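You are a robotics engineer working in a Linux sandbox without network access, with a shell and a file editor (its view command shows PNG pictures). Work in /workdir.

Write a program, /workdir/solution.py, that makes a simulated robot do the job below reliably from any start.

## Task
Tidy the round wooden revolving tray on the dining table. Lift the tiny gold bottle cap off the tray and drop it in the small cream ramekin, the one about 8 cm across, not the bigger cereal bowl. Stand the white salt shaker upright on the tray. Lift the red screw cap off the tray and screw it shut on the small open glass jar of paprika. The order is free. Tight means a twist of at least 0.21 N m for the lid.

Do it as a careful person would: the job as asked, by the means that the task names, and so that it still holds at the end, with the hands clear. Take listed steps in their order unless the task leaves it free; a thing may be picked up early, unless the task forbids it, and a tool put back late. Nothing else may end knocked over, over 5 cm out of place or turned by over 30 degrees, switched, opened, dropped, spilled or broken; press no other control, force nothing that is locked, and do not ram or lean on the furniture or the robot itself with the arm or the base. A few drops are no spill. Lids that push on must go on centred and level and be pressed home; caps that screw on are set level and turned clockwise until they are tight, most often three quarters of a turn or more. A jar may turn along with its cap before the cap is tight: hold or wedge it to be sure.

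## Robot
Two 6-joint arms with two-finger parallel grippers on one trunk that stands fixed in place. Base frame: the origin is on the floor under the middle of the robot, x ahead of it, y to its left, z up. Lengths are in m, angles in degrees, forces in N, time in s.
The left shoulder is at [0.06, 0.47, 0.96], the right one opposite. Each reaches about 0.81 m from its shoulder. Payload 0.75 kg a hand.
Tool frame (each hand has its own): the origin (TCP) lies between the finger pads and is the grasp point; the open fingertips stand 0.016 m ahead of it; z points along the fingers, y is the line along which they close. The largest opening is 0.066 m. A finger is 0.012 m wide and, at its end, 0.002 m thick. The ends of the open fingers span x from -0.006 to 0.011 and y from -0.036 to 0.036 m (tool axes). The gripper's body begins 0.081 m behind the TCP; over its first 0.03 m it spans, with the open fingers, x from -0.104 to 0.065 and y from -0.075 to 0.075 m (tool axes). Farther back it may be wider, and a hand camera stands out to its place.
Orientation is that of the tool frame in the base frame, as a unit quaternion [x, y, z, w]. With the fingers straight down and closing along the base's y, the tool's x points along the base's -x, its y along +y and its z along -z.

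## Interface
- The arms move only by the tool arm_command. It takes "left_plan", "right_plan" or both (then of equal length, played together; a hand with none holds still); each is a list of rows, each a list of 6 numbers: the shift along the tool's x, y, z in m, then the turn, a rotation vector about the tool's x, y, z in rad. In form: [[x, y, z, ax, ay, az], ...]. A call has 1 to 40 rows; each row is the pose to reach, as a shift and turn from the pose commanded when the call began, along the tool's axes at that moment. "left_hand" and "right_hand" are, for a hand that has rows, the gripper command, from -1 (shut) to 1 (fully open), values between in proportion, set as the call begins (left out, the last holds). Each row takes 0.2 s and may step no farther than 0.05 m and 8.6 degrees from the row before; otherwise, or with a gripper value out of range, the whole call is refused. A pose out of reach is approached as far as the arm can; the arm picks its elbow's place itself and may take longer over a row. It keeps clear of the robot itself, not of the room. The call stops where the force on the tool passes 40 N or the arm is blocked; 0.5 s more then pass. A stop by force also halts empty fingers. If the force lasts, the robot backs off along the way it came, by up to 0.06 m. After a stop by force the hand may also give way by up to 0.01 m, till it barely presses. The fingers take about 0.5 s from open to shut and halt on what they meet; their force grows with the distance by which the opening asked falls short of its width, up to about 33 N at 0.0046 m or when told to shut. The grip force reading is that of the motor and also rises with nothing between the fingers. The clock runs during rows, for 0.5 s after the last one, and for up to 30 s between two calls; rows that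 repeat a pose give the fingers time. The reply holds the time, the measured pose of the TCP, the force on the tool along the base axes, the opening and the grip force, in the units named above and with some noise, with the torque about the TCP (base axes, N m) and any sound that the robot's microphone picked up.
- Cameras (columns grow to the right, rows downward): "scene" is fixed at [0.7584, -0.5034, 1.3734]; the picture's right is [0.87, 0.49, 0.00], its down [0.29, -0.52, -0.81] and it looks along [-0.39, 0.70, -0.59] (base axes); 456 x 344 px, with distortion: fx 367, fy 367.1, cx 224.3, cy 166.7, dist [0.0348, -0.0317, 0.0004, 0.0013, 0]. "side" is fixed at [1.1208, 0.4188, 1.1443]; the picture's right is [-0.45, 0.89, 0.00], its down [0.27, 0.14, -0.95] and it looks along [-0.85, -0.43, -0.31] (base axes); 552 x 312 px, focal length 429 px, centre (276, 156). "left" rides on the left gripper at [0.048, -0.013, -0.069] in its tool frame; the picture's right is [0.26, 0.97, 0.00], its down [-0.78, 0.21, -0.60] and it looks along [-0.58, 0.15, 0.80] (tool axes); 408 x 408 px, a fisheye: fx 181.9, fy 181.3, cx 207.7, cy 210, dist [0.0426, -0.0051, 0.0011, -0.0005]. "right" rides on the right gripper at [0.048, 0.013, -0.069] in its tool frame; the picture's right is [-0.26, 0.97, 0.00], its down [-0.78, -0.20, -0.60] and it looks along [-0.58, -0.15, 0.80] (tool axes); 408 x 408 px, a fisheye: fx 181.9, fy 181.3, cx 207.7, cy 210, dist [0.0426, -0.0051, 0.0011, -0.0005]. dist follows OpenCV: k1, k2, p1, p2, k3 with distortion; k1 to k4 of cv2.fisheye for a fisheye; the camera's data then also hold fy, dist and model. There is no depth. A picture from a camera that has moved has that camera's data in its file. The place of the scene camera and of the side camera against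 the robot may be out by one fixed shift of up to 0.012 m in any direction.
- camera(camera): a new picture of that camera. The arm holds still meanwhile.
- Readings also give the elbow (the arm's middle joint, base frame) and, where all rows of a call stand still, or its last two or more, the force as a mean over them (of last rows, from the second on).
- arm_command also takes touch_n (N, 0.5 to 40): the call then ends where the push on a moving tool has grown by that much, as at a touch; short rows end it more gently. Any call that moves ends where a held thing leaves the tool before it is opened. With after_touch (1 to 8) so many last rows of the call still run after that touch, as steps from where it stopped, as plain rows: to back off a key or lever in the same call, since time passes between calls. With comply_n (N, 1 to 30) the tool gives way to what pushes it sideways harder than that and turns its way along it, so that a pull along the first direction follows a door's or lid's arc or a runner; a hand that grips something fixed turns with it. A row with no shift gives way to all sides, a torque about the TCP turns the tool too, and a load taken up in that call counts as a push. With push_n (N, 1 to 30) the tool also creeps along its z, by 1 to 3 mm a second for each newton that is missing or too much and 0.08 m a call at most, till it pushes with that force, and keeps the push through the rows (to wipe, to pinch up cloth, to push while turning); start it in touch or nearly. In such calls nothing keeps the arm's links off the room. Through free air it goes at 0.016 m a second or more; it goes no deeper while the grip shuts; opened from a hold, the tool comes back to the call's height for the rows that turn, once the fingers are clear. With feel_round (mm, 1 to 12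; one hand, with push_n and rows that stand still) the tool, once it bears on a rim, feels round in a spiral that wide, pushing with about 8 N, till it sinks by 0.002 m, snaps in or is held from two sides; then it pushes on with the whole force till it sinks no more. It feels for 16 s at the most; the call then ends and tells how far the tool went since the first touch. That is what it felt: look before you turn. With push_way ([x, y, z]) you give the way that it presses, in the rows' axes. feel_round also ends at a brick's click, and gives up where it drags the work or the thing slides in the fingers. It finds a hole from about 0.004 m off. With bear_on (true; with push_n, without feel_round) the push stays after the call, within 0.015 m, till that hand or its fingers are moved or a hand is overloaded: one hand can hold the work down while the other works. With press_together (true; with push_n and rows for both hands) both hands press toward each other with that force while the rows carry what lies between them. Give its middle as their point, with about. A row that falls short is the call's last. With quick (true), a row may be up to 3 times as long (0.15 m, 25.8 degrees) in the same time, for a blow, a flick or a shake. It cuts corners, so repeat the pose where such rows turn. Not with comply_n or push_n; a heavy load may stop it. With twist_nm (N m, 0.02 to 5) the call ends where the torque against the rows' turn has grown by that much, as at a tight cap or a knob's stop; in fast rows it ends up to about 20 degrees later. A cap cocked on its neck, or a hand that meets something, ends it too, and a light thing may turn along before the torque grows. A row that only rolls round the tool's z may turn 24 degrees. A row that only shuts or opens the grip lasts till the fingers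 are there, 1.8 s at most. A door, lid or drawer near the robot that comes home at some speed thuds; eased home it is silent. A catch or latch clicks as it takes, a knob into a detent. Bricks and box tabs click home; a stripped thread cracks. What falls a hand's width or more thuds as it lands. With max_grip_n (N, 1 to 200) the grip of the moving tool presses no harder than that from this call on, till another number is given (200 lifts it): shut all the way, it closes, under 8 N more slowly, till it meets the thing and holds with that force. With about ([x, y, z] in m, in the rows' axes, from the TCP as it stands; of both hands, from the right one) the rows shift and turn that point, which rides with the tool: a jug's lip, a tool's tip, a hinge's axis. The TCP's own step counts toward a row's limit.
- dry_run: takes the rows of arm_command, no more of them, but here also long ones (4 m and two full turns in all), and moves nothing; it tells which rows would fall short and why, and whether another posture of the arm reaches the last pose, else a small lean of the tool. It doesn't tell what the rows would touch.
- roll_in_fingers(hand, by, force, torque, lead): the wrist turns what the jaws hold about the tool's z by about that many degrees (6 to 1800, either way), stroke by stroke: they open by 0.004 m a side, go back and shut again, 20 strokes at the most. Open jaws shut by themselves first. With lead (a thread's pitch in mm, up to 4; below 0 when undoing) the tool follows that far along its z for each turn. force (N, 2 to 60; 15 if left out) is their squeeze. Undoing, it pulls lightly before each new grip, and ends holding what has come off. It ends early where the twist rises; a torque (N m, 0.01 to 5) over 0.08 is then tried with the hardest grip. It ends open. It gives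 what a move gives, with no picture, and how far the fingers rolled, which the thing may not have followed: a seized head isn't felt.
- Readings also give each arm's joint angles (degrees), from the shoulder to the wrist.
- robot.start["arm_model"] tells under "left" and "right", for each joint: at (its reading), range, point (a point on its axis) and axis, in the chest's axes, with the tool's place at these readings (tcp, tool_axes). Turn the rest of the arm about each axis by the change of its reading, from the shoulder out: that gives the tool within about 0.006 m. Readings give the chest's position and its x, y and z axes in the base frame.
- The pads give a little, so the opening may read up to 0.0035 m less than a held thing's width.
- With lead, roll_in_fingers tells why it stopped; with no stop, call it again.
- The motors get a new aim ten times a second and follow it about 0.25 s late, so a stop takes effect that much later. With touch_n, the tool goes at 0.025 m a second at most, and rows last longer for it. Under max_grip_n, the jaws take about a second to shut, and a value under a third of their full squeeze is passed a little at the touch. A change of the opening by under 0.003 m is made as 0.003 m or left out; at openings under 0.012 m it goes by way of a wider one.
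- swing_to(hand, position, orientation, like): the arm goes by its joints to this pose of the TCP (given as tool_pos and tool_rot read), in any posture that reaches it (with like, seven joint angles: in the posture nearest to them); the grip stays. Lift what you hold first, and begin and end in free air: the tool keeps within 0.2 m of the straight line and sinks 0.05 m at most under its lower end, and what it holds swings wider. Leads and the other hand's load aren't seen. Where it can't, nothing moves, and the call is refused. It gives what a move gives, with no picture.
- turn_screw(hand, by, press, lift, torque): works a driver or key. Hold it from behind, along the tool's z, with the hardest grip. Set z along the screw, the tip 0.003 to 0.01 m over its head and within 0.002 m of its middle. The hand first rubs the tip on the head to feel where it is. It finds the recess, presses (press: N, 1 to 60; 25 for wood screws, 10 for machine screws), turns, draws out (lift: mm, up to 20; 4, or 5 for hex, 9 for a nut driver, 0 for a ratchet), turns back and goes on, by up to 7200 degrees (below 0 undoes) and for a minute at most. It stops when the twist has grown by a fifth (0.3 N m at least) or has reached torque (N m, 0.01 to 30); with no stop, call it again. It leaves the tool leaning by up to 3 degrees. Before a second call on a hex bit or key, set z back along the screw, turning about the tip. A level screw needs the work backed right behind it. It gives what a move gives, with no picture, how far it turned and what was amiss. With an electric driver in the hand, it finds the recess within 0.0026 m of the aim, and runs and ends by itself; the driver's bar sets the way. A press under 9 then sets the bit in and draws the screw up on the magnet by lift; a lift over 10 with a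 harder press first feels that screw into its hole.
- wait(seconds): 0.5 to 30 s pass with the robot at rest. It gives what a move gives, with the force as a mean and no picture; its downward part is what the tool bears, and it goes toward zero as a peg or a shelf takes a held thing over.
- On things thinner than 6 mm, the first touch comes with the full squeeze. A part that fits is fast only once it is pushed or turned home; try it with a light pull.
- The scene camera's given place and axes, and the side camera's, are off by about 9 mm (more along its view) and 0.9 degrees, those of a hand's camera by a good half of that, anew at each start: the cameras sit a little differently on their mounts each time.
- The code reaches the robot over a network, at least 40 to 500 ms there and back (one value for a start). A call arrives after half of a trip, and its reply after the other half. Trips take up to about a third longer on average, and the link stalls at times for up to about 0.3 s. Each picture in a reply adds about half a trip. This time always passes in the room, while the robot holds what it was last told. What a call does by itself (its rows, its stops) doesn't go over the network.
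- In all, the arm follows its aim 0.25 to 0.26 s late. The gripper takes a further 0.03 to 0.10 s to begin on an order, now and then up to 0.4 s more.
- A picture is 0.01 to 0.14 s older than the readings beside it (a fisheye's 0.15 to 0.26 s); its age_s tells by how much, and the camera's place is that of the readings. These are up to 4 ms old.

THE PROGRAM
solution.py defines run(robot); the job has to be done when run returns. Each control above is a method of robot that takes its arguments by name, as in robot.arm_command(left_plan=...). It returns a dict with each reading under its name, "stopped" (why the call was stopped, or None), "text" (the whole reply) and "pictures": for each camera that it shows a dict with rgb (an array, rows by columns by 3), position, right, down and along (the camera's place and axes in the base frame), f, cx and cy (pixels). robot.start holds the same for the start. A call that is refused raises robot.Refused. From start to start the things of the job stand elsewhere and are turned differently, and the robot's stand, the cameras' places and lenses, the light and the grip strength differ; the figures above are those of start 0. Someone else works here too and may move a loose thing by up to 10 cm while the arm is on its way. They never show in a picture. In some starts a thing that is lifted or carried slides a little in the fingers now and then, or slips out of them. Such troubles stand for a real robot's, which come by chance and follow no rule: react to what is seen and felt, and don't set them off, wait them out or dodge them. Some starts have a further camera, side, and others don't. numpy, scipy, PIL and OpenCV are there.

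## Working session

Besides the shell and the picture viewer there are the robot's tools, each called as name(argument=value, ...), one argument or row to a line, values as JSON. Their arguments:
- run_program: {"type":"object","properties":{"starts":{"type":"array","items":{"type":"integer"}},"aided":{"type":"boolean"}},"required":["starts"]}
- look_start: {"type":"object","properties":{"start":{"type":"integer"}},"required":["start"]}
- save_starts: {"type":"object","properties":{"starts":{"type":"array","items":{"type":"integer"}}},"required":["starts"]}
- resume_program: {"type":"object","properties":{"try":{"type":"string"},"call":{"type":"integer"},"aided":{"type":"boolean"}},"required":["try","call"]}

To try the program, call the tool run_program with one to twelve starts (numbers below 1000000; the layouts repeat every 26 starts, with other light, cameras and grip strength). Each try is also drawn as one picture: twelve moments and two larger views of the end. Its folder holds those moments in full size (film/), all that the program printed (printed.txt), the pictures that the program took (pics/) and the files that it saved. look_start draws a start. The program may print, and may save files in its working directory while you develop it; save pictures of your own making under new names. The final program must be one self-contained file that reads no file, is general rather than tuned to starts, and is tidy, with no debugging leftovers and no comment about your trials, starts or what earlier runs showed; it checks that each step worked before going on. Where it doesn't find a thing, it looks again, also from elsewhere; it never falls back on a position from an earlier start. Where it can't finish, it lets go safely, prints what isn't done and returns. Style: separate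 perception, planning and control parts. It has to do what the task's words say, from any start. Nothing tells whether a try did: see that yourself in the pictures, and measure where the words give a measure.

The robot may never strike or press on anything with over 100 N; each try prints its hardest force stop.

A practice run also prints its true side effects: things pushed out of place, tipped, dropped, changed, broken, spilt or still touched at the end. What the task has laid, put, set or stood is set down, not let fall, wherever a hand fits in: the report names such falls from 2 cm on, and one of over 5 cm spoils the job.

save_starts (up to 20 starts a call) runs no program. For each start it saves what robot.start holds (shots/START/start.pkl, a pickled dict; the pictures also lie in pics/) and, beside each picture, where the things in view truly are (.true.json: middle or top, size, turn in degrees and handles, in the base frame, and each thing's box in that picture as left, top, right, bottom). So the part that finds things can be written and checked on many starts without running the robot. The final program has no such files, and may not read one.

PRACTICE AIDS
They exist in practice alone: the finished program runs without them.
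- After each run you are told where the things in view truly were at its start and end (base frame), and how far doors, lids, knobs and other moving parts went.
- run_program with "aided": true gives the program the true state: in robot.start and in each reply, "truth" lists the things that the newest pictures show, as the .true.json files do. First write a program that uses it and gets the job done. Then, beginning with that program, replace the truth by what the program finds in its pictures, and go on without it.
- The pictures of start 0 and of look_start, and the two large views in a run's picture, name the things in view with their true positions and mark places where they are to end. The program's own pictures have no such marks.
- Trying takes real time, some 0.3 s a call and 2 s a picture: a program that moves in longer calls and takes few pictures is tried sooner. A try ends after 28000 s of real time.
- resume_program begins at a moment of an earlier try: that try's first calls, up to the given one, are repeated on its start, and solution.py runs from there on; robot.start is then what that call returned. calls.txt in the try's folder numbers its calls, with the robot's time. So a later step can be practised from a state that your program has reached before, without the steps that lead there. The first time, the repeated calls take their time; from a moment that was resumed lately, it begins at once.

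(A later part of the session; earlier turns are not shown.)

```bash
cd /workdir/dev; cat src/e_plan.py
```

```text
# ======================================================================================
# Planning
# ======================================================================================

EASY_REACH, FULL_REACH = 0.577, 0.585    # from shoulder to wrist, for fine work and on the way
LEAST_BEND = 15 * DEG                    # a straighter wrist may flip over
MOST_ROLL = 160 * DEG                    # of the forearm and of the hand
FINGERTIPS = 0.016
FULL_GAP, HOLD_GAP, SCREW_GAP, SHUT_GAP = 0.066, 0.06, 0.054, 0.004


def hand_pose(arm, point, tilt=0.0, yaw=0.0, lean=0.0):
    """The tool at point, fingers down, then tilted away from the shoulder, leant aside and turned by yaw."""
    facing = turn((heading(arm.shoulder, point) + yaw) * UP)
    return make_pose(point, facing @ turn([lean, 0, 0]) @ turn([0, np.pi - tilt, 0]))


def pressing_pose(arm, point, tilt, yaw=0.0, lean=0.0):
    """The pose with the ends of the fingers at point."""
    return hand_pose(arm, point, tilt, yaw, lean) @ make_pose(-FINGERTIPS * UP)


def stance(arm, pose):
    """The tool's heading and distance from the shoulder, its height, tilt, yaw and lean."""
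    point = pose[:3, 3]
    towards = heading(arm.shoulder, point)
    yaw, lean, pitch = Rotation.from_matrix(turn(-towards * UP) @ pose[:3, :3] @ turn([0, np.pi, 0])).as_euler("ZXY")
    return np.array([towards, apart(point, arm.shoulder), point[2], -pitch, yaw, lean])


def wrist_from_shoulder(arm, pose):
    return carry(arm.chain_pose(pose), -arm.chain.hand_length * UP) - arm.chain.shoulder


def corner(opposite, first, second):
    """A triangle's angle between its first and second side."""
    return np.arccos(np.clip((first ** 2 + second ** 2 - opposite ** 2) / (2 * first * second), -1, 1))


def wrist_bends(arm, pose):
    """How far the hand is bent from the forearm's line: downward, and to the left."""
    out, fingers, chain = wrist_from_shoulder(arm, pose), pose[:3, 2], arm.chain
    length, ahead = np.linalg.norm(out), unit(out * (1, 1, 0))
    at_wrist = corner(chain.upper_arm, length, chain.forearm)
    return (np.arctan2(-fingers[2], fingers @ ahead) - at_wrist + np.arcsin(out[2] / length),
            np.arcsin(fingers @ np.cross(UP, ahead)))


def spare_reach(arm, pose):
    """About how much farther out the arm could work, as far as its length and its shoulder go."""
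    out = wrist_from_shoulder(arm, pose)
    length = np.linalg.norm(out)
    slope = np.arcsin(out[2] / length) + corner(arm.chain.forearm, length, arm.chain.upper_arm)
    return min(EASY_REACH - length, 0.21 * (slope - arm.least_slope))


def easy(arm, pose):
    return spare_reach(arm, pose) > 0


def within_reach(arm, pose):
    """The pose, drawn toward the shoulder as far as the arm's length asks for."""
    out = wrist_from_shoulder(arm, pose)
    excess = np.hypot(*out[:2]) - np.sqrt(max(FULL_REACH ** 2 - out[2] ** 2, 0))
    return make_pose(-max(excess, 0) * unit(out * (1, 1, 0))) @ pose


def backed(arm, pose, distance):
    """The pose, drawn back along the fingers and upward."""
    return within_reach(arm, make_pose(distance * unit(0.6 * UP - pose[:3, 2])) @ pose)


def lookout(arm, pose, height):
    """A pose above the given one from which the hand's camera looks well down."""
    _, _, _, tilt, yaw, _ = stance(arm, pose)
    return within_reach(arm, hand_pose(arm, pose[:3, 3] + height * UP, min(tilt, 42 * DEG), yaw))


def vantage(arm, place, yaw):
    """A pose for looking down at place, with the hand tilted as far as the distance asks for."""
    far = ramp(apart(place, arm.shoulder), 0.55, 0.68)
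    return within_reach(arm, hand_pose(arm, place * (1, 1, 0) + 0.2 * UP, far * 39 * DEG, (1 - 0.6 * far) * yaw))


def line(start, end, step):
    """Poses from start to end along a straight line, at most step apart."""
    whole = between(start, end)
    count = int(max(np.linalg.norm(whole[:3]) / step, np.linalg.norm(whole[3:]) / (7.5 * DEG))) + 1
    return [nudged(start, whole * (k + 1) / count) for k in range(count)]


def arc(arm, start, end, step=0.04):
    """Poses from start to end along an arc round the shoulder, which keeps the way within reach."""
    first, last = stance(arm, start), stance(arm, end)
    change = last - first
    length = np.linalg.norm(change[:3] * (max(first[1], last[1]), 1, 1))
    count = int(max(length / step, np.linalg.norm(change[3:] + (0, change[0], 0)) / (8 * DEG))) + 1
    return [within_reach(arm, hand_pose(arm, arm.shoulder * (1, 1, 0) + distance * spokes(towards) + z * UP, *angles))
            for towards, distance, z, *angles in np.linspace(first, last, count + 1)[1:]]


def wrist_allows(arm, start, end):
    """Whether the wrist neither straightens nor rolls too far on the arc from start to end."""
    angles = arm.posture_for(start)
    for pose in arc(arm, start, end):
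        angles = arm.angles_for(pose, angles)
        if abs(angles[4]) < LEAST_BEND or max(abs(angles[3]), abs(angles[5])) > MOST_ROLL:
            return False
    return True


def thinned(poses, step):
    """Some of the poses after the first, about step apart, with the last."""
    steps = np.array([between(start, end) for start, end in zip(poses, poses[1:])])
    lengths = np.cumsum(np.maximum(np.linalg.norm(steps[:, :3], axis=1) / step,
                                   np.linalg.norm(steps[:, 3:], axis=1) / (8 * DEG)))
    return [poses[k + 1] for k in np.flatnonzero(np.diff(np.floor(lengths), prepend=0)[:-1])] + poses[-1:]


def tilts_to(most):
    return np.arange(0, most + 1, 3) * DEG


def yaws_at(tilt):
    """The turns of the hand about the vertical that the wrist allows at a tilt."""
    most = int(max(150 - 2.2 * abs(tilt) / DEG, 40) / 5)
    return np.arange(-most, most + 1) * 5 * DEG


# Where the left hand takes its first pictures: x, y, z, tilt, yaw, lean. The right hand mirrors it.
SURVEY = ((0.30, 0.28, 0.27, 0, 0, 0), (0.34, 0.16, 0.22, 0, -50, 0), (0.42, 0.17, 0.26, -10, 35, 7),
          (0.53, 0.24, 0.24, 0, -15, 0), (0.58, 0.30, 0.27, 2, -80, 12), (0.52, 0.38, 0.30, 10, -35, -15),
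          (0.42, 0.34, 0.33, -15, 20, 18), (0.31, 0.40, 0.30, 0, -70, 0), (0.31, 0.47, 0.33, 0, 0, 0))
SURVEY_ALONE = ((0.46, 0.08, 0.22, 30, 5, 0), (0.34, 0.05, 0.22, 10, 40, 0))    # in the middle, one hand at a time


def survey_pose(arm, stop):
    x, y, z, tilt, yaw, lean = stop
    mirror = 1 if arm.side == "left" else -1
    return hand_pose(arm, np.array([x, mirror * y, z]), tilt * DEG, mirror * yaw * DEG, mirror * lean * DEG)


def lowest_tip(pose, gap=0.0):
    """The height of the fingertips' lowest corner."""
    return carry(pose, list(itertools.product((-0.006, 0.006), (-gap / 2, gap / 2), [FINGERTIPS])))[:, 2].min()


def fallen_skin(place, towards):
    """Points all over the fallen salt shaker."""
    axis, aside = fallen_axis(towards), spokes(towards + np.pi / 2)
    ring = spokes(np.arange(0, 360, 20) * DEG)[:, :2] @ (aside, np.cross(axis, aside))
    return np.vstack([place + FALLEN_WAIST * UP + (height - WAIST) * axis + np.interp(height, *SHAKER_PROFILE) * ring
                      for height in np.arange(0.002, 0.08, 0.006)])


def hand_boxes(arm, gap):
    """The hand as boxes in the tool frame, each by its low and its high corner; the first four are the fingertips."""
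    finger = np.array([[(-0.008, 0, -0.001), (0.008, 0.007, FINGERTIPS)], [(-0.013, 0, -0.012), (0.013, 0.014, -0.001)],
                       [(-0.020, 0, -0.030), (0.020, 0.020, -0.012)], [(-0.026, 0, -0.078), (0.026, 0.025, -0.030)]])
    fingers = [(box + (0, gap / 2, 0)) * (1, mirror, 1) for box in finger for mirror in (1, -1)]
    body = [[(-0.022, -0.076, -0.105), (0.020, 0.076, -0.078)], [(-0.035, -0.035, -0.220), (0.030, 0.035, -0.080)],
            [(-0.104, -0.022, -0.135), (-0.06, 0.022, -0.095)], [(-0.114, -0.022, -0.135), (0.000, 0.022, -0.108)]]
    camera = np.array([(0.028, 0.002, -0.090), (0.063, 0.025, -0.068)]) * (1, -1 if arm.side == "left" else 1, 1)
    return np.sort(fingers + body + [camera], axis=1)


def hand_points(arm):
    """Points all over a hand, where it is now."""
    points = [list(itertools.product(*np.linspace(low, high, 5).T)) for low, high in hand_boxes(arm, arm.gap)]
    return carry(arm.pose, np.vstack(points))


def hand_room(arm, poses, gap, points):
    """For each pose, how far the hand stays from the points."""
    poses = np.array(poses)
    local = (points - poses[:, None, :3, 3]) @ poses[:, :3, :3]
    rooms = [np.linalg.norm(local - np.clip(local, *box), axis=-1).min(1) for box in hand_boxes(arm, gap)]
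    return np.min(rooms, axis=0)


class Bite(NamedTuple):
    """How a thing is gripped."""

    height: float   # of the point that is gripped, above its foot
    point: tuple    # where that point lies in the tool frame; the very ends of the fingers stand off toward +x
    look: float     # from how far above the grip the hand takes its last look
    gap: float      # how far the fingers open
    width: float    # the most that they can stand apart when they hold it


BITES = {CAP: Bite(0.003, (0.003, 0, 0.013), 0.04, 0.043, 0.033),
         LID: Bite(0.008, (0, 0, 0.008), 0.04, SCREW_GAP, 0.043),
         CAPPED_JAR: Bite(0.066, (0, 0, 0), 0.09, FULL_GAP, 0.047),
         SHAKER: Bite(WAIST, (0, 0, 0.002), 0.11, FULL_GAP, 0.046),
         FALLEN_SHAKER: Bite(FALLEN_WAIST, (0, 0, 0.009), 0.07, 0.048, 0.046)}
BITES[EDGEWISE_CAP] = BITES[CAP]


def grip_pose(arm, shape, place, tilt, yaw, lean=0.0):
    bite = BITES[shape]
    return hand_pose(arm, place + bite.height * UP, tilt, yaw, lean) @ make_pose(np.negative(bite.point))


# The red cap's way onto the neck: its tilt in degrees, and how far its low edge is outside the neck and below the rim.
HOOK = ((20, 0.0035, 0.0035), (20, 0.0, 0.0035), (20, -0.0035, 0.0035), (13, -0.0035, 0.0045),
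        (6, -0.0035, 0.0055), (0, -0.0035, 0.007), (0, -0.001, 0.008))


def hooking_poses(arm, seat, mouth):
    """Poses that tilt the red cap, draw its low edge against the neck and level it; in seat it lies on the rim."""
    across = unit(np.cross(seat[:3, 1], UP))
    ways = [[make_pose(-outside * ahead - depth * UP)
             @ swivel(mouth - JAR.edge[1] * ahead, tilt * DEG * np.cross(ahead, UP)) @ seat
             for tilt, outside, depth in HOOK] for ahead in (across, -across)]
    return min(ways, key=lambda way: abs(np.linalg.norm(wrist_from_shoulder(arm, way[0])) - 0.35))


def screwing_pose(arm, jar, yaw):
    """The pose in which the fingertips stand either side of the red cap on the jar."""
    return hand_pose(arm, jar + (CAPPED_JAR.height - 0.013 + FINGERTIPS) * UP, 0, yaw)


def screwing_stroke(arm, jar, holder):
    """The first and last yaw of a long clockwise roll over the jar that keeps clear of the holding hand."""
    yaws = np.arange(160, -161, -10) * DEG
    points = hand_points(holder)
    room = hand_room(arm, [screwing_pose(arm, jar, yaw) for yaw in yaws], SCREW_GAP, points[points[:, 2] > 0.12])
    spans = [(first, last) for first, last in itertools.combinations(range(len(yaws)), 2) if last - first >= 6]
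    first, last = max(spans, key=lambda span: np.ptp(span) ** 0.5 * (min(0.02, *room[span[0]:span[1] + 1]) - 0.004))
    return yaws[first], yaws[last]


class Load(NamedTuple):
    """A thing in the hand."""

    shape: Shape
    origin: np.ndarray   # where it stood
    tilt: float          # the hand's tilt at which it is upright
    bends: tuple         # how the wrist was bent when it was taken
    hang: float          # how far its foot lies below the TCP
    foot: np.ndarray     # its foot's pose in the tool frame

    @classmethod
    def of(cls, arm, pose, shape, place):
        """The thing that stands at place while the hand holds it in pose."""
        return cls(shape, place, stance(arm, pose)[3], wrist_bends(arm, pose), pose[2, 3] - place[2],
                   inverse(pose) @ make_pose(place))


class Choice(NamedTuple):
    """A pose for an arm, with what else the plan has settled."""

    cost: float
    arm: object
    pose: np.ndarray
    detail: object = None
    gap: float = FULL_GAP    # how far the fingers open for a grip


def cheapest(choices):
    return min((choice for choice in choices if choice), key=lambda choice: choice.cost, default=None)


def tight_spot(room):
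    """The cost of having little room, in the measure of degrees of tilt."""
    return np.where(room > 0.001, 3000 * np.maximum(0.012 - room, 0), np.inf)


class Scene:
    """Where the things stand, and where that leaves room for a hand."""

    MIDDLE, HALF = np.array([0.52, -0.05, 0.0]), (0.36, 0.6)    # the part of the table that the arms can reach
    PLANK_FRONT, PLANK_TOP = 0.178, 0.085                       # what the arms stand on
    HOLD_HEIGHT = 0.067                                         # where the second hand takes the jar

    def __init__(self):
        self.places = {}
        self.guesses = {}                        # by name, where to look first for things whose places are in doubt
        self.standing_room = np.zeros((0, 3))    # places on the table top, well away from its edges
        self.headings = {}                       # where the axes of things that lie on their sides point
        self.ruled_out = []                      # where a thing that is being looked for has proved not to be
        self.plank = np.array([(self.PLANK_FRONT, y, self.PLANK_TOP - below)
                               for y in np.arange(-0.6, 0.6, 0.01) for below in (0, 0.025)])

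    def others(self, shape):
        """The things other than this one and the tray, each with its place."""
        return [(other, place) for other, place in self.places.items() if other.name not in (shape.name, TRAY.name)]

    def lose(self, shape, guess):
        self.guesses[shape.name] = np.r_[guess[:2], self.ground(guess)]
        self.places = {other: place for other, place in self.places.items() if other.name != shape.name}

    def put(self, shape, place):
        self.lose(shape, place)
        self.places[shape] = place

    def last_seen(self, shape):
        return self.places.get(shape, self.guesses.get(shape.name))

    def ground(self, points):
        return TRAY_FLOOR * (apart(points, self.places[TRAY]) < TRAY.radius)

    def best_place(self, shape, views, middle, half, step):
        """The likeliest free place for a thing, on the table or on the tray, and its score."""
        best, tray = (None, 0.0), self.places.get(TRAY)
        areas = [(middle * (1, 1, 0), half)]
        if shape is not TRAY:
            areas.append((tray + TRAY_FLOOR * UP, (TRAY.radius,) * 2))
        for centre, extent in areas:
            grid, scores = score_places(shape if len(views) == 1 else from_afar(shape), views, centre, extent, step)
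            scores[(np.abs(grid - middle)[..., :2] > half).any(-1)] = 0
            if shape is not TRAY:
                inside = apart(grid, tray) < TRAY.edge[1] - shape.edge[1] + 0.005
                scores[~inside if centre[2] else apart(grid, tray) < TRAY.radius] = 0
< truncated lines 315-428 >
...  def grip(self, arm, shape, place, tilt, sideways=False):
        """The best pose with this tilt for taking or leaving a thing at place."""
        choices = [Choice((tilt + 0.05 * abs(yaw)) / DEG, arm, grip_pose(arm, shape, place, tilt, yaw))
                   for yaw in yaws_at(tilt)]
        return cheapest(self.graded(arm, shape, choices, sideways))

    def transfer(self, arm, shape, place, goals, most_tilt):
        """The best grip from which a thing can be left upright at one of goals, the detail; the first is the best."""
        choices = []
        for tilt, sideways in itertools.product(tilts_to(most_tilt), (False, True)):
            if choices and tilt / DEG > cheapest(choices).cost:
                break
            take = self.grip(arm, shape, place, tilt, sideways=sideways)
            for rank, goal in enumerate(goals if take else ()):
                leave = self.grip(arm, shape, goal, tilt, sideways=sideways)
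                if leave:
                    choices.append(take._replace(cost=take.cost + leave.cost - tilt / DEG + 5 * rank, detail=goal))
        return cheapest(choices)

    def leave(self, arm, place):
        """The best pose for leaving the held thing upright at place, with the wrist still bent as it was."""
        load = arm.load
        return cheapest(self.grip(arm, load.shape, place, load.tilt, sideways=sideways)
                        for sideways in (False, True) if load.bends[sideways] > 0.8 * LEAST_BEND)

    def free_spots(self, arms, shape):
        """Free places for a thing on the tray and the table, those that all the arms reach best first."""
        tray = self.places[TRAY]
        floor = level_grid(tray + TRAY_FLOOR * UP, (0.12, 0.12), 0.02).reshape(-1, 3)
        table = self.standing_room[::5]
        spots = np.vstack([floor[apart(floor, tray) < 0.125], table[apart(table, tray) > TRAY.radius + 0.05]])
        gaps = [apart(spots, place) - other.radius for other, place in self.others(shape)]
        spots = spots[np.min(gaps + [spots[:, 0] - self.PLANK_FRONT - 0.04], axis=0) > 0.06]
        return spots[np.argsort(np.max([apart(spots, arm.shoulder) for arm in arms], axis=0))]

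    def drop(self, arm):
        """The best pose for letting the bottle cap go in the ramekin's mouth."""
        choices = []
        for tilt, height in itertools.product(tilts_to(75)[::2], np.arange(0.025, 0.08, 0.008)):
            for sideways in (False, True):
                if not choices or tilt / DEG + 800 * height < cheapest(choices).cost:
                    choice = self.grip(arm, CAP, self.places[RAMEKIN] + height * UP, tilt, sideways)
                    choices += [choice._replace(cost=choice.cost + 800 * height)] if choice else []
        return cheapest(choices)

    def overlook(self, arm, place, seat):
        """A pose much like seat, but with the hand's camera straight above the jar at place."""
        towards = hand_pose(arm, place)[:3, :3]
        rotations = [seat[:3, :3]] + [towards @ turn([0, -tilt, 0]) @ turn(roll * DEG * UP)
                                      for tilt in tilts_to(45) for roll in range(-120, 121, 10)]
        for rotation in sorted(rotations, key=lambda rotation: -np.trace(seat[:3, :3].T @ rotation)):
            pose = make_pose(place + (JAR.height + 0.105) * UP - rotation @ arm.eye, rotation)
            if -0.1 < -rotation[2, 0] < 0.22 and easy(arm, pose) and self.room(arm, [pose], SCREW_GAP)[0] > 0.008:
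                return pose
        return None

    def lid_transfer(self, arm, place, most_tilt):
        """The best grip on the red cap at place from which the arm can sight the jar and set the cap on it."""
        jar = self.places[JAR] + 0.006 * spokes(heading(arm.shoulder, self.places[JAR]))
        choice = self.transfer(arm, LID, place, [jar + JAR.height * UP], most_tilt)
        return choice if choice and self.overlook(arm, jar, choice.pose) is not None else None

    # ---- the fallen salt shaker ----

    def fallen_grip(self, arm, place, towards, tilt, skews=(0,), alongs=(0,)):
        """The best grip on the fallen shaker, facing its head or askew of that, at its waist or along from there."""
        axis, skin, choices = fallen_axis(towards), fallen_skin(place, towards), []
        for skew, along, lean in itertools.product(skews, alongs, np.arange(-24, 25, 8)):
            yaw = wrap(towards + skew * DEG - heading(arm.shoulder, place))
            pose = grip_pose(arm, FALLEN_SHAKER, place + along * axis, tilt, yaw, lean * DEG)
            if abs(yaw) < 155 * DEG and easy(arm, pose):
                cost = 0.3 * abs(tilt) / DEG + abs(lean) + 2 * min(abs(skew), abs(skew - 180)) + 400 * abs(along)
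                choices.append(Choice(cost, arm, pose))

        def straddling(gap):
            rooms = [hand_room(arm, [backed(arm, choice.pose, distance) for choice in choices], gap, skin)
                     for distance in (0.0, 0.012)]
            return [choice._replace(cost=choice.cost + cost / 2)
                    for choice, cost in zip(choices, tight_spot(np.min(rooms, axis=0)))
                    if np.isfinite(cost) and lowest_tip(choice.pose, gap) > place[2] + 0.001]

        return cheapest(choice for gap in (0.039, 0.048, 0.057, FULL_GAP) if choices
                        for choice in self.graded(arm, FALLEN_SHAKER, straddling(gap), gap=gap))

    def rescue(self, arms, taker, place):
        """The best grip of taker on the fallen shaker; the detail is its next form, place and grip, on the tray.

        A hand that leans over its head can stand it up by tilting. Else it is laid where one of arms gets at it so.
        """
        middle, towards = self.places[TRAY] + TRAY_FLOOR * UP, self.headings[FALLEN_SHAKER]
        spots = sorted(level_grid(middle, (0.08, 0.08), 0.04).reshape(-1, 3), key=lambda spot: apart(spot, middle))[:13]
        for other, taken in self.others(SHAKER):
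            spots = [spot for spot in spots if apart(spot, taken) > 0.07 + other.radius]

        @functools.cache
        def stands(arm, tilt):
            return [(spot, leave) for spot in spots for sideways in (False, True)
                    if (leave := self.grip(arm, SHAKER, spot, tilt + 90 * DEG + FALLEN_DIP, sideways))]

        def allowed(take):
            return wrist_allows(take.arm, raised(take.pose, 0.06), take.detail[2])

        def righting(arm, place, towards):
            takes = {tilt: self.fallen_grip(arm, place, towards, tilt) for tilt in np.arange(-35, -19, 5) * DEG}
            choices = [take._replace(cost=take.cost + leave.cost + 200 * apart(spot, middle),
                                     detail=(SHAKER, spot, leave.pose))
                       for tilt, take in takes.items() if take for spot, leave in stands(arm, tilt)]
            return next(filter(allowed, sorted(choices, key=lambda choice: choice.cost)), None)

        @functools.cache
        def promising(index, laid):
            return all(any(righting(arm, spots[index], laid + error * DEG) for arm in arms) for error in (0, -12, 12))

        def layings(take):
            facing = heading((0, 0), take.pose[:3, 1]) - np.pi / 2
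            aligned = towards + wrap(2 * (facing - towards)) / 2    # the closing fingers turn it their way
            leaves = [Choice(take.cost + 100 * min(apart(spot, arm.shoulder) for arm in arms), taker,
                             make_pose(spot - place) @ swivel(place, (laid - aligned) * UP) @ take.pose, (index, laid))
                      for index, spot in enumerate(spots) for laid in np.arange(0, 360, 20) * DEG]
            return [(leave, take._replace(cost=500 + leave.cost,
                                          detail=(FALLEN_SHAKER, spots[leave.detail[0]], leave.pose)))
                    for leave in self.graded(taker, FALLEN_SHAKER, leaves, gap=take.gap)
                    if abs(stance(taker, leave.pose)[4]) < 155 * DEG]

        def shunt():
            skews, alongs = np.arange(-33, 34, 11), (0.012, 0, -0.022, -0.044)
            takes = [self.fallen_grip(taker, place, towards, tilt, flip + skews, alongs)
                     for flip in (0, 180) for tilt in np.array([-30, -15, 0, 20, 35, 42, 47, 51, 54, 57]) * DEG]
            pairs = sorted((pair for take in takes if take for pair in layings(take)), key=lambda pair: pair[0].cost)
            good = (take for leave, take in pairs if promising(*leave.detail))
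            rest = (take._replace(cost=take.cost + 200) for _, take in pairs)
            return next(filter(allowed, itertools.chain(good, rest)), None)

        return righting(taker, place, towards) or shunt()

    # ---- the jar ----

    def jar_way(self, start, end):
        """The roomiest way for the jar from start to end, round the tray, if it has room enough."""
        tray, length = self.places[TRAY], apart(start, end)
        share = np.linspace(0, 1, int(length / 0.008) + 2)
        towards = spokes(heading(tray, start) + share * wrap(heading(tray, end) - heading(tray, start)))
        distance = apart(tray, start) + share * (apart(tray, end) - apart(tray, start))
        ways = [tray + towards * (distance + bulge * length * np.sin(np.pi * share))[:, None]
                for bulge in (0, 0.07, -0.07, 0.15, -0.15)]
        near_ends = np.maximum(0.012 - 0.3 * length * np.minimum(share, 1 - share), 0)
        rooms = [min((self.berth(JAR, way) + near_ends).min(), 0.018) for way in ways]
        return ways[np.argmax(rooms)] if max(rooms) > 0.007 else None

    def shift(self, arm, start, end):
        """The best grip for moving the jar from start to end without turning it."""
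        way, choices = self.jar_way(start, end), []
        for tilt in tilts_to(39) if way is not None else ():
            if choices and tilt / DEG > cheapest(choices).cost:
                break
            for yaw in yaws_at(tilt)[np.abs(yaws_at(tilt)) < 95 * DEG]:
                take = grip_pose(arm, CAPPED_JAR, start, tilt, yaw)
                poses = [make_pose(point - start) @ take for point in way]
                if all(easy(arm, pose) and wrist_bends(arm, pose)[0] > LEAST_BEND for pose in poses):
                    room = self.room(arm, poses, without=CAPPED_JAR).min()
                    choices.append(Choice((tilt + 0.05 * abs(yaw)) / DEG + tight_spot(room + 0.004), arm, take))
        return cheapest(choice for choice in choices if np.isfinite(choice.cost))

    def hold(self, arm, jar):
        """The best pose for holding the jar from the side while it stands on the table; a level, deep hold is best."""
        poses, costs = [], []
        for tilt, yaw, short in itertools.product((85, 82), range(-50, 51, 5), (0, 0.004)):
            pose = hand_pose(arm, jar + self.HOLD_HEIGHT * UP, tilt * DEG, yaw * DEG) @ make_pose(-short * UP)
            if easy(arm, pose):
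                poses.append(pose)
                costs.append(2.5 * (85 - tilt) + 0.1 * abs(yaw) + 2000 * short
                             + 1000 * max(0.012 - spare_reach(arm, pose), 0))
        if not poses:
            return None
        rooms = [self.room(arm, [backed(arm, pose, distance) for pose in poses], HOLD_GAP, CAPPED_JAR)
                 for distance in (0.0, 0.03)]
        rooms.append(hand_room(arm, poses, HOLD_GAP, self.plank - arm.reading_error(poses[np.argmin(costs)])))
        costs += tight_spot(np.min(rooms, axis=0))
        return Choice(costs.min(), arm, poses[costs.argmin()]) if np.isfinite(costs.min()) else None

    def station(self, arms, patience):
        """The best hold of the jar that lets the other hand screw from straight above.

        The detail is the place to which the jar must first be moved, if any; patience is the cost of moving it at all.
        """
        jar, best = self.places[CAPPED_JAR], None
        spots = self.standing_room[self.berth(JAR, self.standing_room) > 0.011]
        for spot in [None] + sorted(spots, key=lambda spot: apart(spot, jar)):
            place, spare, cost = (jar, 0.0, 0.0) if spot is None else (spot, 0.004, patience + 100 * apart(spot, jar))
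            if best and cost > best.cost:
                break
            for arm, holder in itertools.permutations(arms):
                hold = spare_reach(arm, raised(screwing_pose(arm, place, 0), 0.01)) > spare and self.hold(holder, place)
                if hold and not (best and cost + hold.cost > best.cost):
                    if spot is None or any(self.shift(mover, jar, spot) for mover in arms):
                        best = hold._replace(cost=cost + hold.cost, detail=spot)
        return best

    # ---- strokes with the shut fingertips ----

    def cap_stroke(self, form, arm, place):
        """The best pose for pressing on the bottle cap; the detail is a way that topples it or draws it clear."""
        top = place + form.height * UP
        if form is EDGEWISE_CAP:
            tips, ends = [top], place + np.outer((0.024, -0.024), spokes(self.headings[form]))
        else:
            tips, ends = [top, *(top + 0.006 * spokes(np.arange(0, 360, 60) * DEG))], self.free_spots([arm], form)
        stances = [(tilt, yaw, lean) for tilt in np.arange(-36, 49, 12) * DEG for yaw in yaws_at(tilt)[::4]
                   for lean in (0, 18 * DEG, -18 * DEG)]
        choices = [Choice(np.abs(angles) @ (1, 0.05, 1) / DEG + 2000 * apart(tip, top), arm,
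                          pressing_pose(arm, tip, *angles)) for tip in tips for angles in stances]
        press = cheapest(self.graded(arm, form, choices, gap=SHUT_GAP))
        for end in sorted(ends[ends[:, 2] == place[2]], key=lambda end: apart(end, place))[:40] if press else ():
            poses = line(press.pose, make_pose(end - place) @ press.pose, 0.006)
            berths = self.berth(form, np.linspace(place, end, 20))
            if (berths.min() > min(berths[0], 0) - 0.001 and easy(arm, poses[-1])
                    and self.room(arm, poses, SHUT_GAP, form).min() > 0.001):
                return press._replace(detail=poses)
        return None

    def tray_stroke(self, arm, angle):
        """The poses in which the shut fingertips, pressed on the tray, take it round anticlockwise by angle."""
        tray, parts = self.places[TRAY] + TRAY_FLOOR * UP, np.linspace(0, angle, int(abs(angle) / (8 * DEG)) + 2)
        riders = [circle(place + shape.height * UP, share * shape.radius)
                  for shape, place in self.others(TRAY) if place[2] > 0 for share in (0.3, 1.0)]
        for radius, tilt, first in itertools.product((0.09, 0.115), tilts_to(33), np.arange(0, 360, 10) * DEG):
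            poses = [pressing_pose(arm, tip, tilt) for tip in tray + radius * spokes(first + parts)]
            if all(easy(arm, pose) for pose in poses):
                riding = [swivel(tray, -part * UP) @ pose for part, pose in zip(parts, poses)]
                if all(hand_room(arm, riding, SHUT_GAP, rider).min() > 0.025 for rider in riders):
                    return Choice(tilt / DEG, arm, poses[0], poses[1:])
        return None
```

```bash
cd /workdir/dev; sed -n 310,432p src/e_plan.py
```

```text
            grid, scores = score_places(shape if len(views) == 1 else from_afar(shape), views, centre, extent, step)
            scores[(np.abs(grid - middle)[..., :2] > half).any(-1)] = 0
            if shape is not TRAY:
                inside = apart(grid, tray) < TRAY.edge[1] - shape.edge[1] + 0.005
                scores[~inside if centre[2] else apart(grid, tray) < TRAY.radius] = 0
                for other, place in self.others(shape):
                    scores[apart(grid, place) < other.radius] = 0
            for place in self.ruled_out if len(views) > 1 else ():
                scores[apart(grid, place) < 0.04] = 0
            if scores.max() > best[1]:
                best = grid.reshape(-1, 3)[scores.argmax()], scores.max()
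        return best

    def ramekin_moved(self, view, near):
        """Whether a picture shows that the ramekin, which stood near a place, has been moved; notes where to."""
        place = self.places.get(RAMEKIN)
        if place is None or apart(place, near) > 0.16:
            return False
        seen, score = self.best_place(RAMEKIN, [view], place, (0.11, 0.11), 0.001)
        if score < RAMEKIN.convincing or apart(seen, place) < 0.015:
            return False
        self.put(RAMEKIN, seen)
        return True

    def likeliest(self, shape, view, middle, reach):
        """The form, place and score with which one picture shows a thing near middle; the shaker may stand or lie."""
        if shape is EDGEWISE_CAP:
            return shape, *self.best_side_place(shape, view, middle, reach)
        if shape.name != SHAKER.name:
            return shape, *self.best_place(shape, [view], middle, (reach, reach), 0.001)
        standing = self.best_place(SHAKER, [view], middle, (reach, reach), 0.001)
        lying = self.best_side_place(FALLEN_SHAKER, view, middle, reach)
        lies = lying[1] > max(standing[1] - 0.1, SHAKER.convincing)
        return (FALLEN_SHAKER, *lying) if lies else (SHAKER, *standing)

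    def best_side_place(self, form, view, middle, reach):
        """The likeliest place for a thing that lies on its side, and its score; notes which way it points."""
        places = level_grid(middle * (1, 1, 0), (reach, reach), ON_SIDE[form][1]).reshape(-1, 3)
        places[:, 2] = self.ground(places)
        rgb, clear = view.sample(places[None] + FALLEN_WAIST * UP)
        off_rim = np.abs(apart(places, self.places[TRAY]) - (TRAY.radius + TRAY.edge[1]) / 2) > 0.012
        free = [apart(places, place) > other.radius for other, place in self.others(form)]
        places = places[np.all(free + [off_rim, (form.tint(rgb) * clear)[0] > 0.5], axis=0)]
        if not len(places):
            return None, 0.0
        score, place, self.headings[form] = best_on_side(form, view, places)
        return place, score

    def fallen_hints(self, views):
        """The few likeliest places for the fallen salt shaker in pictures from all over the table."""
        found = [self.best_side_place(FALLEN_SHAKER, view, view.eye, 0.25) for view in views]
        found.sort(key=lambda fit: -fit[1])
        return [place for place, score in found[:3] if score > 0.8 * FALLEN_SHAKER.convincing]

    # ---- room and ways ----

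    def _obstacles(self, arm, without):
        points = [circle(self.places[TRAY] + TRAY.height * UP, radius) for radius in (TRAY.edge[1], TRAY.radius)]
        for shape, place in self.others(without):
            points += [circle(place + share * shape.height * UP, shape.radius) for share in (0.6, 1.0)]
            points += [circle(place, radius) for radius in np.arange(0.003, 0.7 * shape.radius, 0.006)]
        points += [circle(arm.shoulder + z * UP, 0.06) for z in (-0.08, -0.04, 0.0, 0.04)]
        return np.vstack(points + [self.plank])

    def room(self, arm, poses, gap=FULL_GAP, without=TRAY, load=None):
        """For each pose, how far the hand and its load stay from all else; the fingertips may meet the ground."""
        poses, points = np.array(poses), self._obstacles(arm, without)
        points = points[apart(points, poses[:, None, :3, 3]).min(0) < 0.25]
        corners = np.array([point for box in hand_boxes(arm, gap)[4:] for point in itertools.product(*box.T)])
        corners = corners @ poses[:, :3, :3].transpose(0, 2, 1) + poses[:, None, :3, 3]
        rooms = [(corners[..., 2] - self.ground(corners)).min(1)]
        if len(points):
            rooms.append(hand_room(arm, poses, gap, points))
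        if len(points) and load:
            offsets = points - poses[:, None, :3, 3]
            beside = np.linalg.norm(offsets[..., :2], axis=-1) - load.shape.radius
            rooms.append(np.maximum(beside, -offsets[..., 2] - load.hang).min(1))
        if load:
            rooms.append(poses[:, 2, 3] - load.hang - self.ground(poses[:, :3, 3]))
        return np.min(rooms, axis=0)

    def berth(self, shape, spots):
        """How far a thing on the table would stand from all else at each of spots."""
        gaps = [apart(spots, place) - other.radius for other, place in self.places.items() if other.name != shape.name]
        return np.min(gaps + [spots[:, 0] - self.PLANK_FRONT], axis=0) - shape.radius

    def route(self, arm, goal):
        """A clear way with one summit, from above the hand to above or below goal; a load is kept low."""
        poses = [arm.pose] + arc(arm, arm.pose, goal, 0.01)
        places = np.array([pose[:3, 3] for pose in poses])
        heights = np.full(len(poses), min(places[[0, -1], 2])) if arm.load else places[:, 2].copy()

        def lifted(indices):
            return [within_reach(arm, raised(poses[k], heights[k] - places[k, 2])) for k in indices]

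        blocked = np.arange(len(poses))
        while len(blocked):
            room = self.room(arm, lifted(blocked), arm.gap, load=arm.load)
            blocked = blocked[(room < 0.02) & (heights[blocked] < 0.25)]
            heights[blocked] += 0.005
        heights = (heights - np.maximum(apart(places[:, None], places) - 0.015, 0)).max(1)
        heights = np.minimum(np.maximum.accumulate(heights), np.maximum.accumulate(heights[::-1])[::-1])
        return lifted(range(len(poses)))

    # ---- grips ----

    def graded(self, arm, shape, choices, sideways=False, gap=None):
        """The choices for a grip that the arm can take with its wrist bent down or sideways; little room costs."""
        choices = [choice for choice in choices
                   if easy(arm, choice.pose) and wrist_bends(arm, choice.pose)[sideways] > LEAST_BEND]
        if not choices:
            return []
        gap = gap or BITES[shape].gap
        ways = [(choice.pose, raised(choice.pose, 0.03), backed(arm, choice.pose, 0.04)) for choice in choices]
        rooms = [self.room(arm, poses, gap, shape) for poses in zip(*ways)]
        return [choice._replace(cost=choice.cost + cost + 10 * sideways, gap=gap)
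                for choice, cost in zip(choices, tight_spot(np.min(rooms, axis=0))) if np.isfinite(cost)]

    def grip(self, arm, shape, place, tilt, sideways=False):
        """The best pose with this tilt for taking or leaving a thing at place."""
        choices = [Choice((tilt + 0.05 * abs(yaw)) / DEG, arm, grip_pose(arm, shape, place, tilt, yaw))
                   for yaw in yaws_at(tilt)]
        return cheapest(self.graded(arm, shape, choices, sideways))
```

```bash
cd /workdir/dev; cat src/f_ctrl.py
```

```text
# ======================================================================================
# Control
# ======================================================================================

class Friction:
    """How far a joint's command must lie beyond its angle: a sag, and a lag along the way it moves.

    Both are learnt, joint by joint, from where moves in free air end.
    """

    SAG = np.array([0.0, -1.2, -0.2, 0.0, -0.1, 0.0]) * DEG
    LAG = np.array([0.12, 1.05, 0.35, 0.15, 0.18, 0.18]) * DEG

    def __init__(self):
        self.state = np.c_[self.SAG, self.LAG]
        self.doubt = np.array([np.diag([(0.5 * DEG) ** 2, (0.25 * lag) ** 2]) for lag in self.LAG])
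        self.way = np.zeros(6)

    def head(self, step):
        """Notes a step of the joints; gives the way in which each now bears, from -1 to 1."""
        self.way = np.clip(self.way + step / (0.08 * DEG), -1, 1)
        return self.way

    def offset(self, way):
        return self.state[:, 0] + self.state[:, 1] * way

    def unsettle(self, sag, lag=0.0):
        self.doubt[:, 0, 0] += sag ** 2
        self.doubt[:, 1, 1] += lag ** 2

    def learn(self, shortfall, travel):
        self.unsettle((0.04 + travel) * self.LAG + 0.02 * DEG, (0.02 + 0.4 * travel) * self.LAG)
        for joint in np.flatnonzero(np.abs(self.way) == 1):
            slope, doubt = np.array([1.0, self.way[joint]]), self.doubt[joint]
            gain = doubt @ slope / (slope @ doubt @ slope + ((0.08 + travel) * DEG) ** 2)
            self.state[joint] += gain * np.clip(shortfall[joint], -2 * self.LAG[joint], 2 * self.LAG[joint])
            doubt -= np.outer(gain, slope @ doubt)
        self.state[:, 1] = np.clip(self.state[:, 1], 0.4 * self.LAG, 2 * self.LAG)


class Arm:
    """One arm, spoken to in true poses."""

    STIFFNESS = np.array([40.0, 170.0, 150.0, 10.0, 35.0, 10.0])    # of the joints, in N m a radian
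    TOUCH = 14.0                                                    # a force in N that friction does not account for

    def __init__(self, rig, side):
        self.rig, self.side = rig, side
        self.chain = rig.calibration.chains[side]
        self.friction = Friction()
        self.aim = self._read_pose()    # the pose last commanded, as the motors reckon it
        self.eye = None                 # the camera's place in the tool frame
        self.load = None

    def _reading(self, name):
        return np.array(self.rig.readings[f"{self.side}_{name}"], float)

    def _read_pose(self):
        return make_pose(self._reading("tool_pos"), Rotation.from_quat(self._reading("tool_rot")).as_matrix())

    @property
    def angles(self):
        return self.chain.blend(self._read_pose(), self._reading("joint angles")[self.chain.index] * DEG)

    @property
    def pose(self):
        return self.rig.calibration.tool_pose(self.side, self.angles)

    @property
    def shoulder(self):
        return self.chain.shoulder - self.rig.calibration.table

    @property
    def gap(self):
        return float(self._reading("finger_gap"))

    @property
    def twist(self):
        """The torque on the tool against a clockwise roll."""
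        return float(-self._reading("torque") @ self.pose[:3, 2])

    def resume(self):
        """After a stop the arm is commanded to where it stands."""
        self.aim = self._read_pose()
        self.friction.unsettle(0.5 * Friction.LAG)

    @property
    def least_slope(self):
        """How far the upper arm must rise from the shoulder, to stay off that joint's end."""
        return self.chain.least_slope - self.rig.calibration.zeros(self.side)[1] + 0.7 * DEG

    def chain_pose(self, pose):
        return self.rig.calibration.chain_pose(self.side, pose)

    def angles_for(self, pose, near):
        zeros = self.rig.calibration.zeros(self.side)
        return self.chain.solve(self.chain_pose(pose), near + zeros) - zeros

    def posture_for(self, pose):
        """The joint angles for pose with the elbow bent upward and the forearm rolled as little as can be."""
        down, left = wrist_bends(self, pose)
        towards = heading((0, 0), wrist_from_shoulder(self, pose)) * self.chain.axes[0, 2]
        return self.angles_for(pose, np.array([towards, 0, 90 * DEG, 0, np.copysign(np.hypot(down, left), down), 0]))

    def reading_error(self, pose):
        """How far from the hand's true place the motors reckon its body, at pose."""
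        read = self.chain.forward(self.posture_for(pose))[0]
        return carry(read, -0.09 * UP) - self.rig.calibration.table - carry(pose, -0.09 * UP)

    def swing(self, pose):
        """Goes to pose joint by joint, which also leads out of a full stretch and through a straight wrist."""
        for angles in np.linspace(self.angles, self.posture_for(pose), 3)[1:]:
            aim, like = self.chain.forward(angles)[0], np.zeros(7)
            like[self.chain.index] = angles / DEG
            self.friction.head(angles - self.angles)
            self.rig.call("swing_to", {self: aim}, hand=self.side, position=aim[:3, 3].tolist(), like=like.tolist(),
                          orientation=Rotation.from_matrix(aim[:3, :3]).as_quat().tolist())
        self.friction.unsettle(0.3 * Friction.LAG)

    def commands(self, poses, press):
        """The motor poses that bring the tool through the poses, pressing down with a force; the last joint angles."""
        friction, path = self.friction, [self.angles]
        for pose in poses:
            path.append(self.angles_for(pose, path[-1]))
        before = friction.way
        offsets = [friction.offset((before + friction.head(path[1] - path[0])) / 2)]
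        offsets += [friction.offset(friction.head(end - start)) for start, end in zip(path, path[1:])]
        rows = [self.chain.forward(angles + offset - press * self.chain.slopes(angles)[1][2] / self.STIFFNESS)[0]
                for angles, offset in zip(path, offsets)]
        return self._spaced(rows + rows[-1:]), path[-1]

    def _spaced(self, commands):
        """The commands with more in between, so that no row is too long."""
        result, last = [], self.aim
        for command in commands:
            step = between(last, command)
            count = int(max(np.linalg.norm(step[:3]) / 0.049, np.linalg.norm(step[3:]) / (8.5 * DEG))) + 1
            result += [nudged(last, step * (k + 1) / count) for k in range(count)]
            last = command
        return result

    def rows(self, commands):
        steps = [inverse(self.aim) @ command for command in commands]
        return [np.r_[step[:3, 3], rotvec_of(step[:3, :3])].tolist() for step in steps]

    def follow(self, poses):
        """Goes through the poses in free air."""
        self.rig.move({self: poses})

    def go(self, pose, step=0.02):
        """Goes straight to pose in free air."""
        self.follow(line(self.pose, pose, step))

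    def creep(self, poses):
        """Goes to each pose in turn, so that each move corrects the one before."""
        for pose in poses:
            self.go(pose)

    def work(self, poses, press=0.0):
        """Goes through the poses in touch with something, pressing down with a force."""
        self.rig.play({self: self.commands(poses, press)[0]})

    def _sink(self, pose, depth, step):
        """Goes down in steps through pose and on by depth; yields how far the tool sinks with each."""
        heights = np.arange(self.pose[2, 3] - pose[2, 3], -depth - step, -step)[1:]
        commands = self.commands([raised(pose, height) for height in heights], 0.0)[0]
        self.rig.play({self: commands[:-len(heights)]})
        for command in commands[-len(heights):-1]:
            height = self.pose[2, 3]
            self.rig.play({self: [command] * 2})
            yield height - self.pose[2, 3]

    def lower_to_touch(self, pose, depth):
        """Goes down through pose and on by depth at most; tells whether something stops the tool or bears on it."""
        before = np.inf    # a joint may stick for a single step
        for sunk in self._sink(pose, depth + 0.003, 0.0027):
            if before + sunk < 0.0016 or self._reading("force")[2] > self.TOUCH:
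                return True
            before = sunk
        return False

    def lower_to(self, pose):
        """Goes down the last few millimetres to pose without passing it by much."""
        steps = self._sink(pose, 0.003, 0.001)
        while self.pose[2, 3] > pose[2, 3] + 0.0005 and next(steps, None) is not None:
            pass

    def relax(self):
        """Commands the joints to where they stand, so that they bear neither way against their friction."""
        self.friction.way = np.zeros(6)
        self.rig.play({self: self._spaced([self.chain.forward(self.angles + self.friction.offset(0))[0]])})

    def roll(self, angle, advance):
        """Rolls the hand clockwise about its fingers and moves it along them."""
        self.rig.play({self: self._spaced([self.aim @ make_pose(advance * UP, turn(angle * UP))])})

    def settle(self, pose, within=0.001, tries=4):
        """Corrects the command until the tool truly stands at pose, in free air."""
        for _ in range(tries):
            error = between(self.pose, pose)
            if np.linalg.norm(error[:3] * (1, 1, 0.5)) < within and np.linalg.norm(error[3:]) < 10 * within:
                return
            self.go(pose)

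    def grip(self, gap):
        """Opens or shuts the fingers to gap while the arm stands."""
        self.rig.play({self: [self.aim] * 2}, **{f"{self.side}_hand": float(np.clip(2 * gap / FULL_GAP - 1, -1, 1))})

    def holds(self, shape):
        """Whether the shut fingers stand about as far apart as some part of the thing is wide."""
        return 0.48 < self.gap / BITES[shape].width < 1

    def check_load(self):
        if self.load and not self.holds(self.load.shape):
            raise Trouble(f"the {self.load.shape.name} slipped out of the fingers")

    def look(self):
        view = self.rig.picture(self.side)
        self.place_view(view, self.angles, self.gap)
        return view

    def place_view(self, view, angles, gap):
        """Puts a picture taken at these joint angles where its camera truly was, and into true colours."""
        view.balance(self.rig.calibration.gains[self.side])
        tool = self.rig.calibration.tool_pose(self.side, angles)
        view.pose = self.rig.calibration.camera_pose(self.side, angles, view.pose)
        view.hide_hand(tool, gap, self.load is not None)
        self.eye = carry(inverse(tool), view.eye)


class Rig:
    """The robot: its readings, its calibration and its two arms."""

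    CHUNK = 40

    def __init__(self, robot):
        self.robot = robot
        self.readings = dict(robot.start)
        chest = np.array(robot.start["chest position"])
        self.calibration = Calibration({side: Chain(robot.start["arm_model"][side], chest) for side in SIDES})
        self.arms = {side: Arm(self, side) for side in SIDES}

    def picture(self, camera):
        return View(self.robot.camera(camera=camera)["pictures"][camera])

    def move(self, paths):
        """Takes arms along their paths together, through free air."""
        for tries_left in (2, 1, 0):
            starts = {arm: arm.pose for arm in paths}
            plans = {arm: arm.commands(poses, 0.0) for arm, poses in paths.items()}
            try:
                self.play({arm: plan[0] for arm, plan in plans.items()})
                break
            except ForceStop:
                # Near a straight elbow the joints' friction alone can read as a push; a real one stops it again.
                if not (tries_left and any(arm.angles[2] < 60 * DEG for arm in paths)):
                    raise
                paths = {arm: poses[np.argmin([np.linalg.norm(between(arm.pose, pose)) for pose in poses]):]
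                         for arm, poses in paths.items()}
        for arm, (_, angles) in plans.items():
            arm.friction.learn(angles - arm.angles, np.linalg.norm(between(starts[arm], arm.pose)[:3]))

    def play(self, commands, **options):
        """Plays lists of motor poses, one for each arm that is to move."""
        count = max(map(len, commands.values()))
        commands = {arm: poses + poses[-1:] * (count - len(poses)) for arm, poses in commands.items()}
        for first in range(0, count, self.CHUNK):
            parts = {arm: poses[first:first + self.CHUNK] for arm, poses in commands.items()}
            plans = {f"{arm.side}_plan": arm.rows(part) for arm, part in parts.items()}
            self.call("arm_command", {arm: part[-1] for arm, part in parts.items()}, **plans, **options)

    def call(self, control, aims, **arguments):
        """Makes a call that moves arms to new aims."""
        try:
            reply = getattr(self.robot, control)(**arguments)
        except self.robot.Refused as refusal:
            raise Trouble(f"a move was refused ({refusal})") from refusal
        self.readings.update(reply)
        stop = reply["stopped"] or next((key for key in reply if "out of reach" in key), None)
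        for arm, aim in aims.items():
            if stop:
                arm.resume()
            else:
                arm.aim = aim
        if stop:
            raise (ForceStop if "passed its limit" in stop else Trouble)(f"a move was stopped ({stop})")
```

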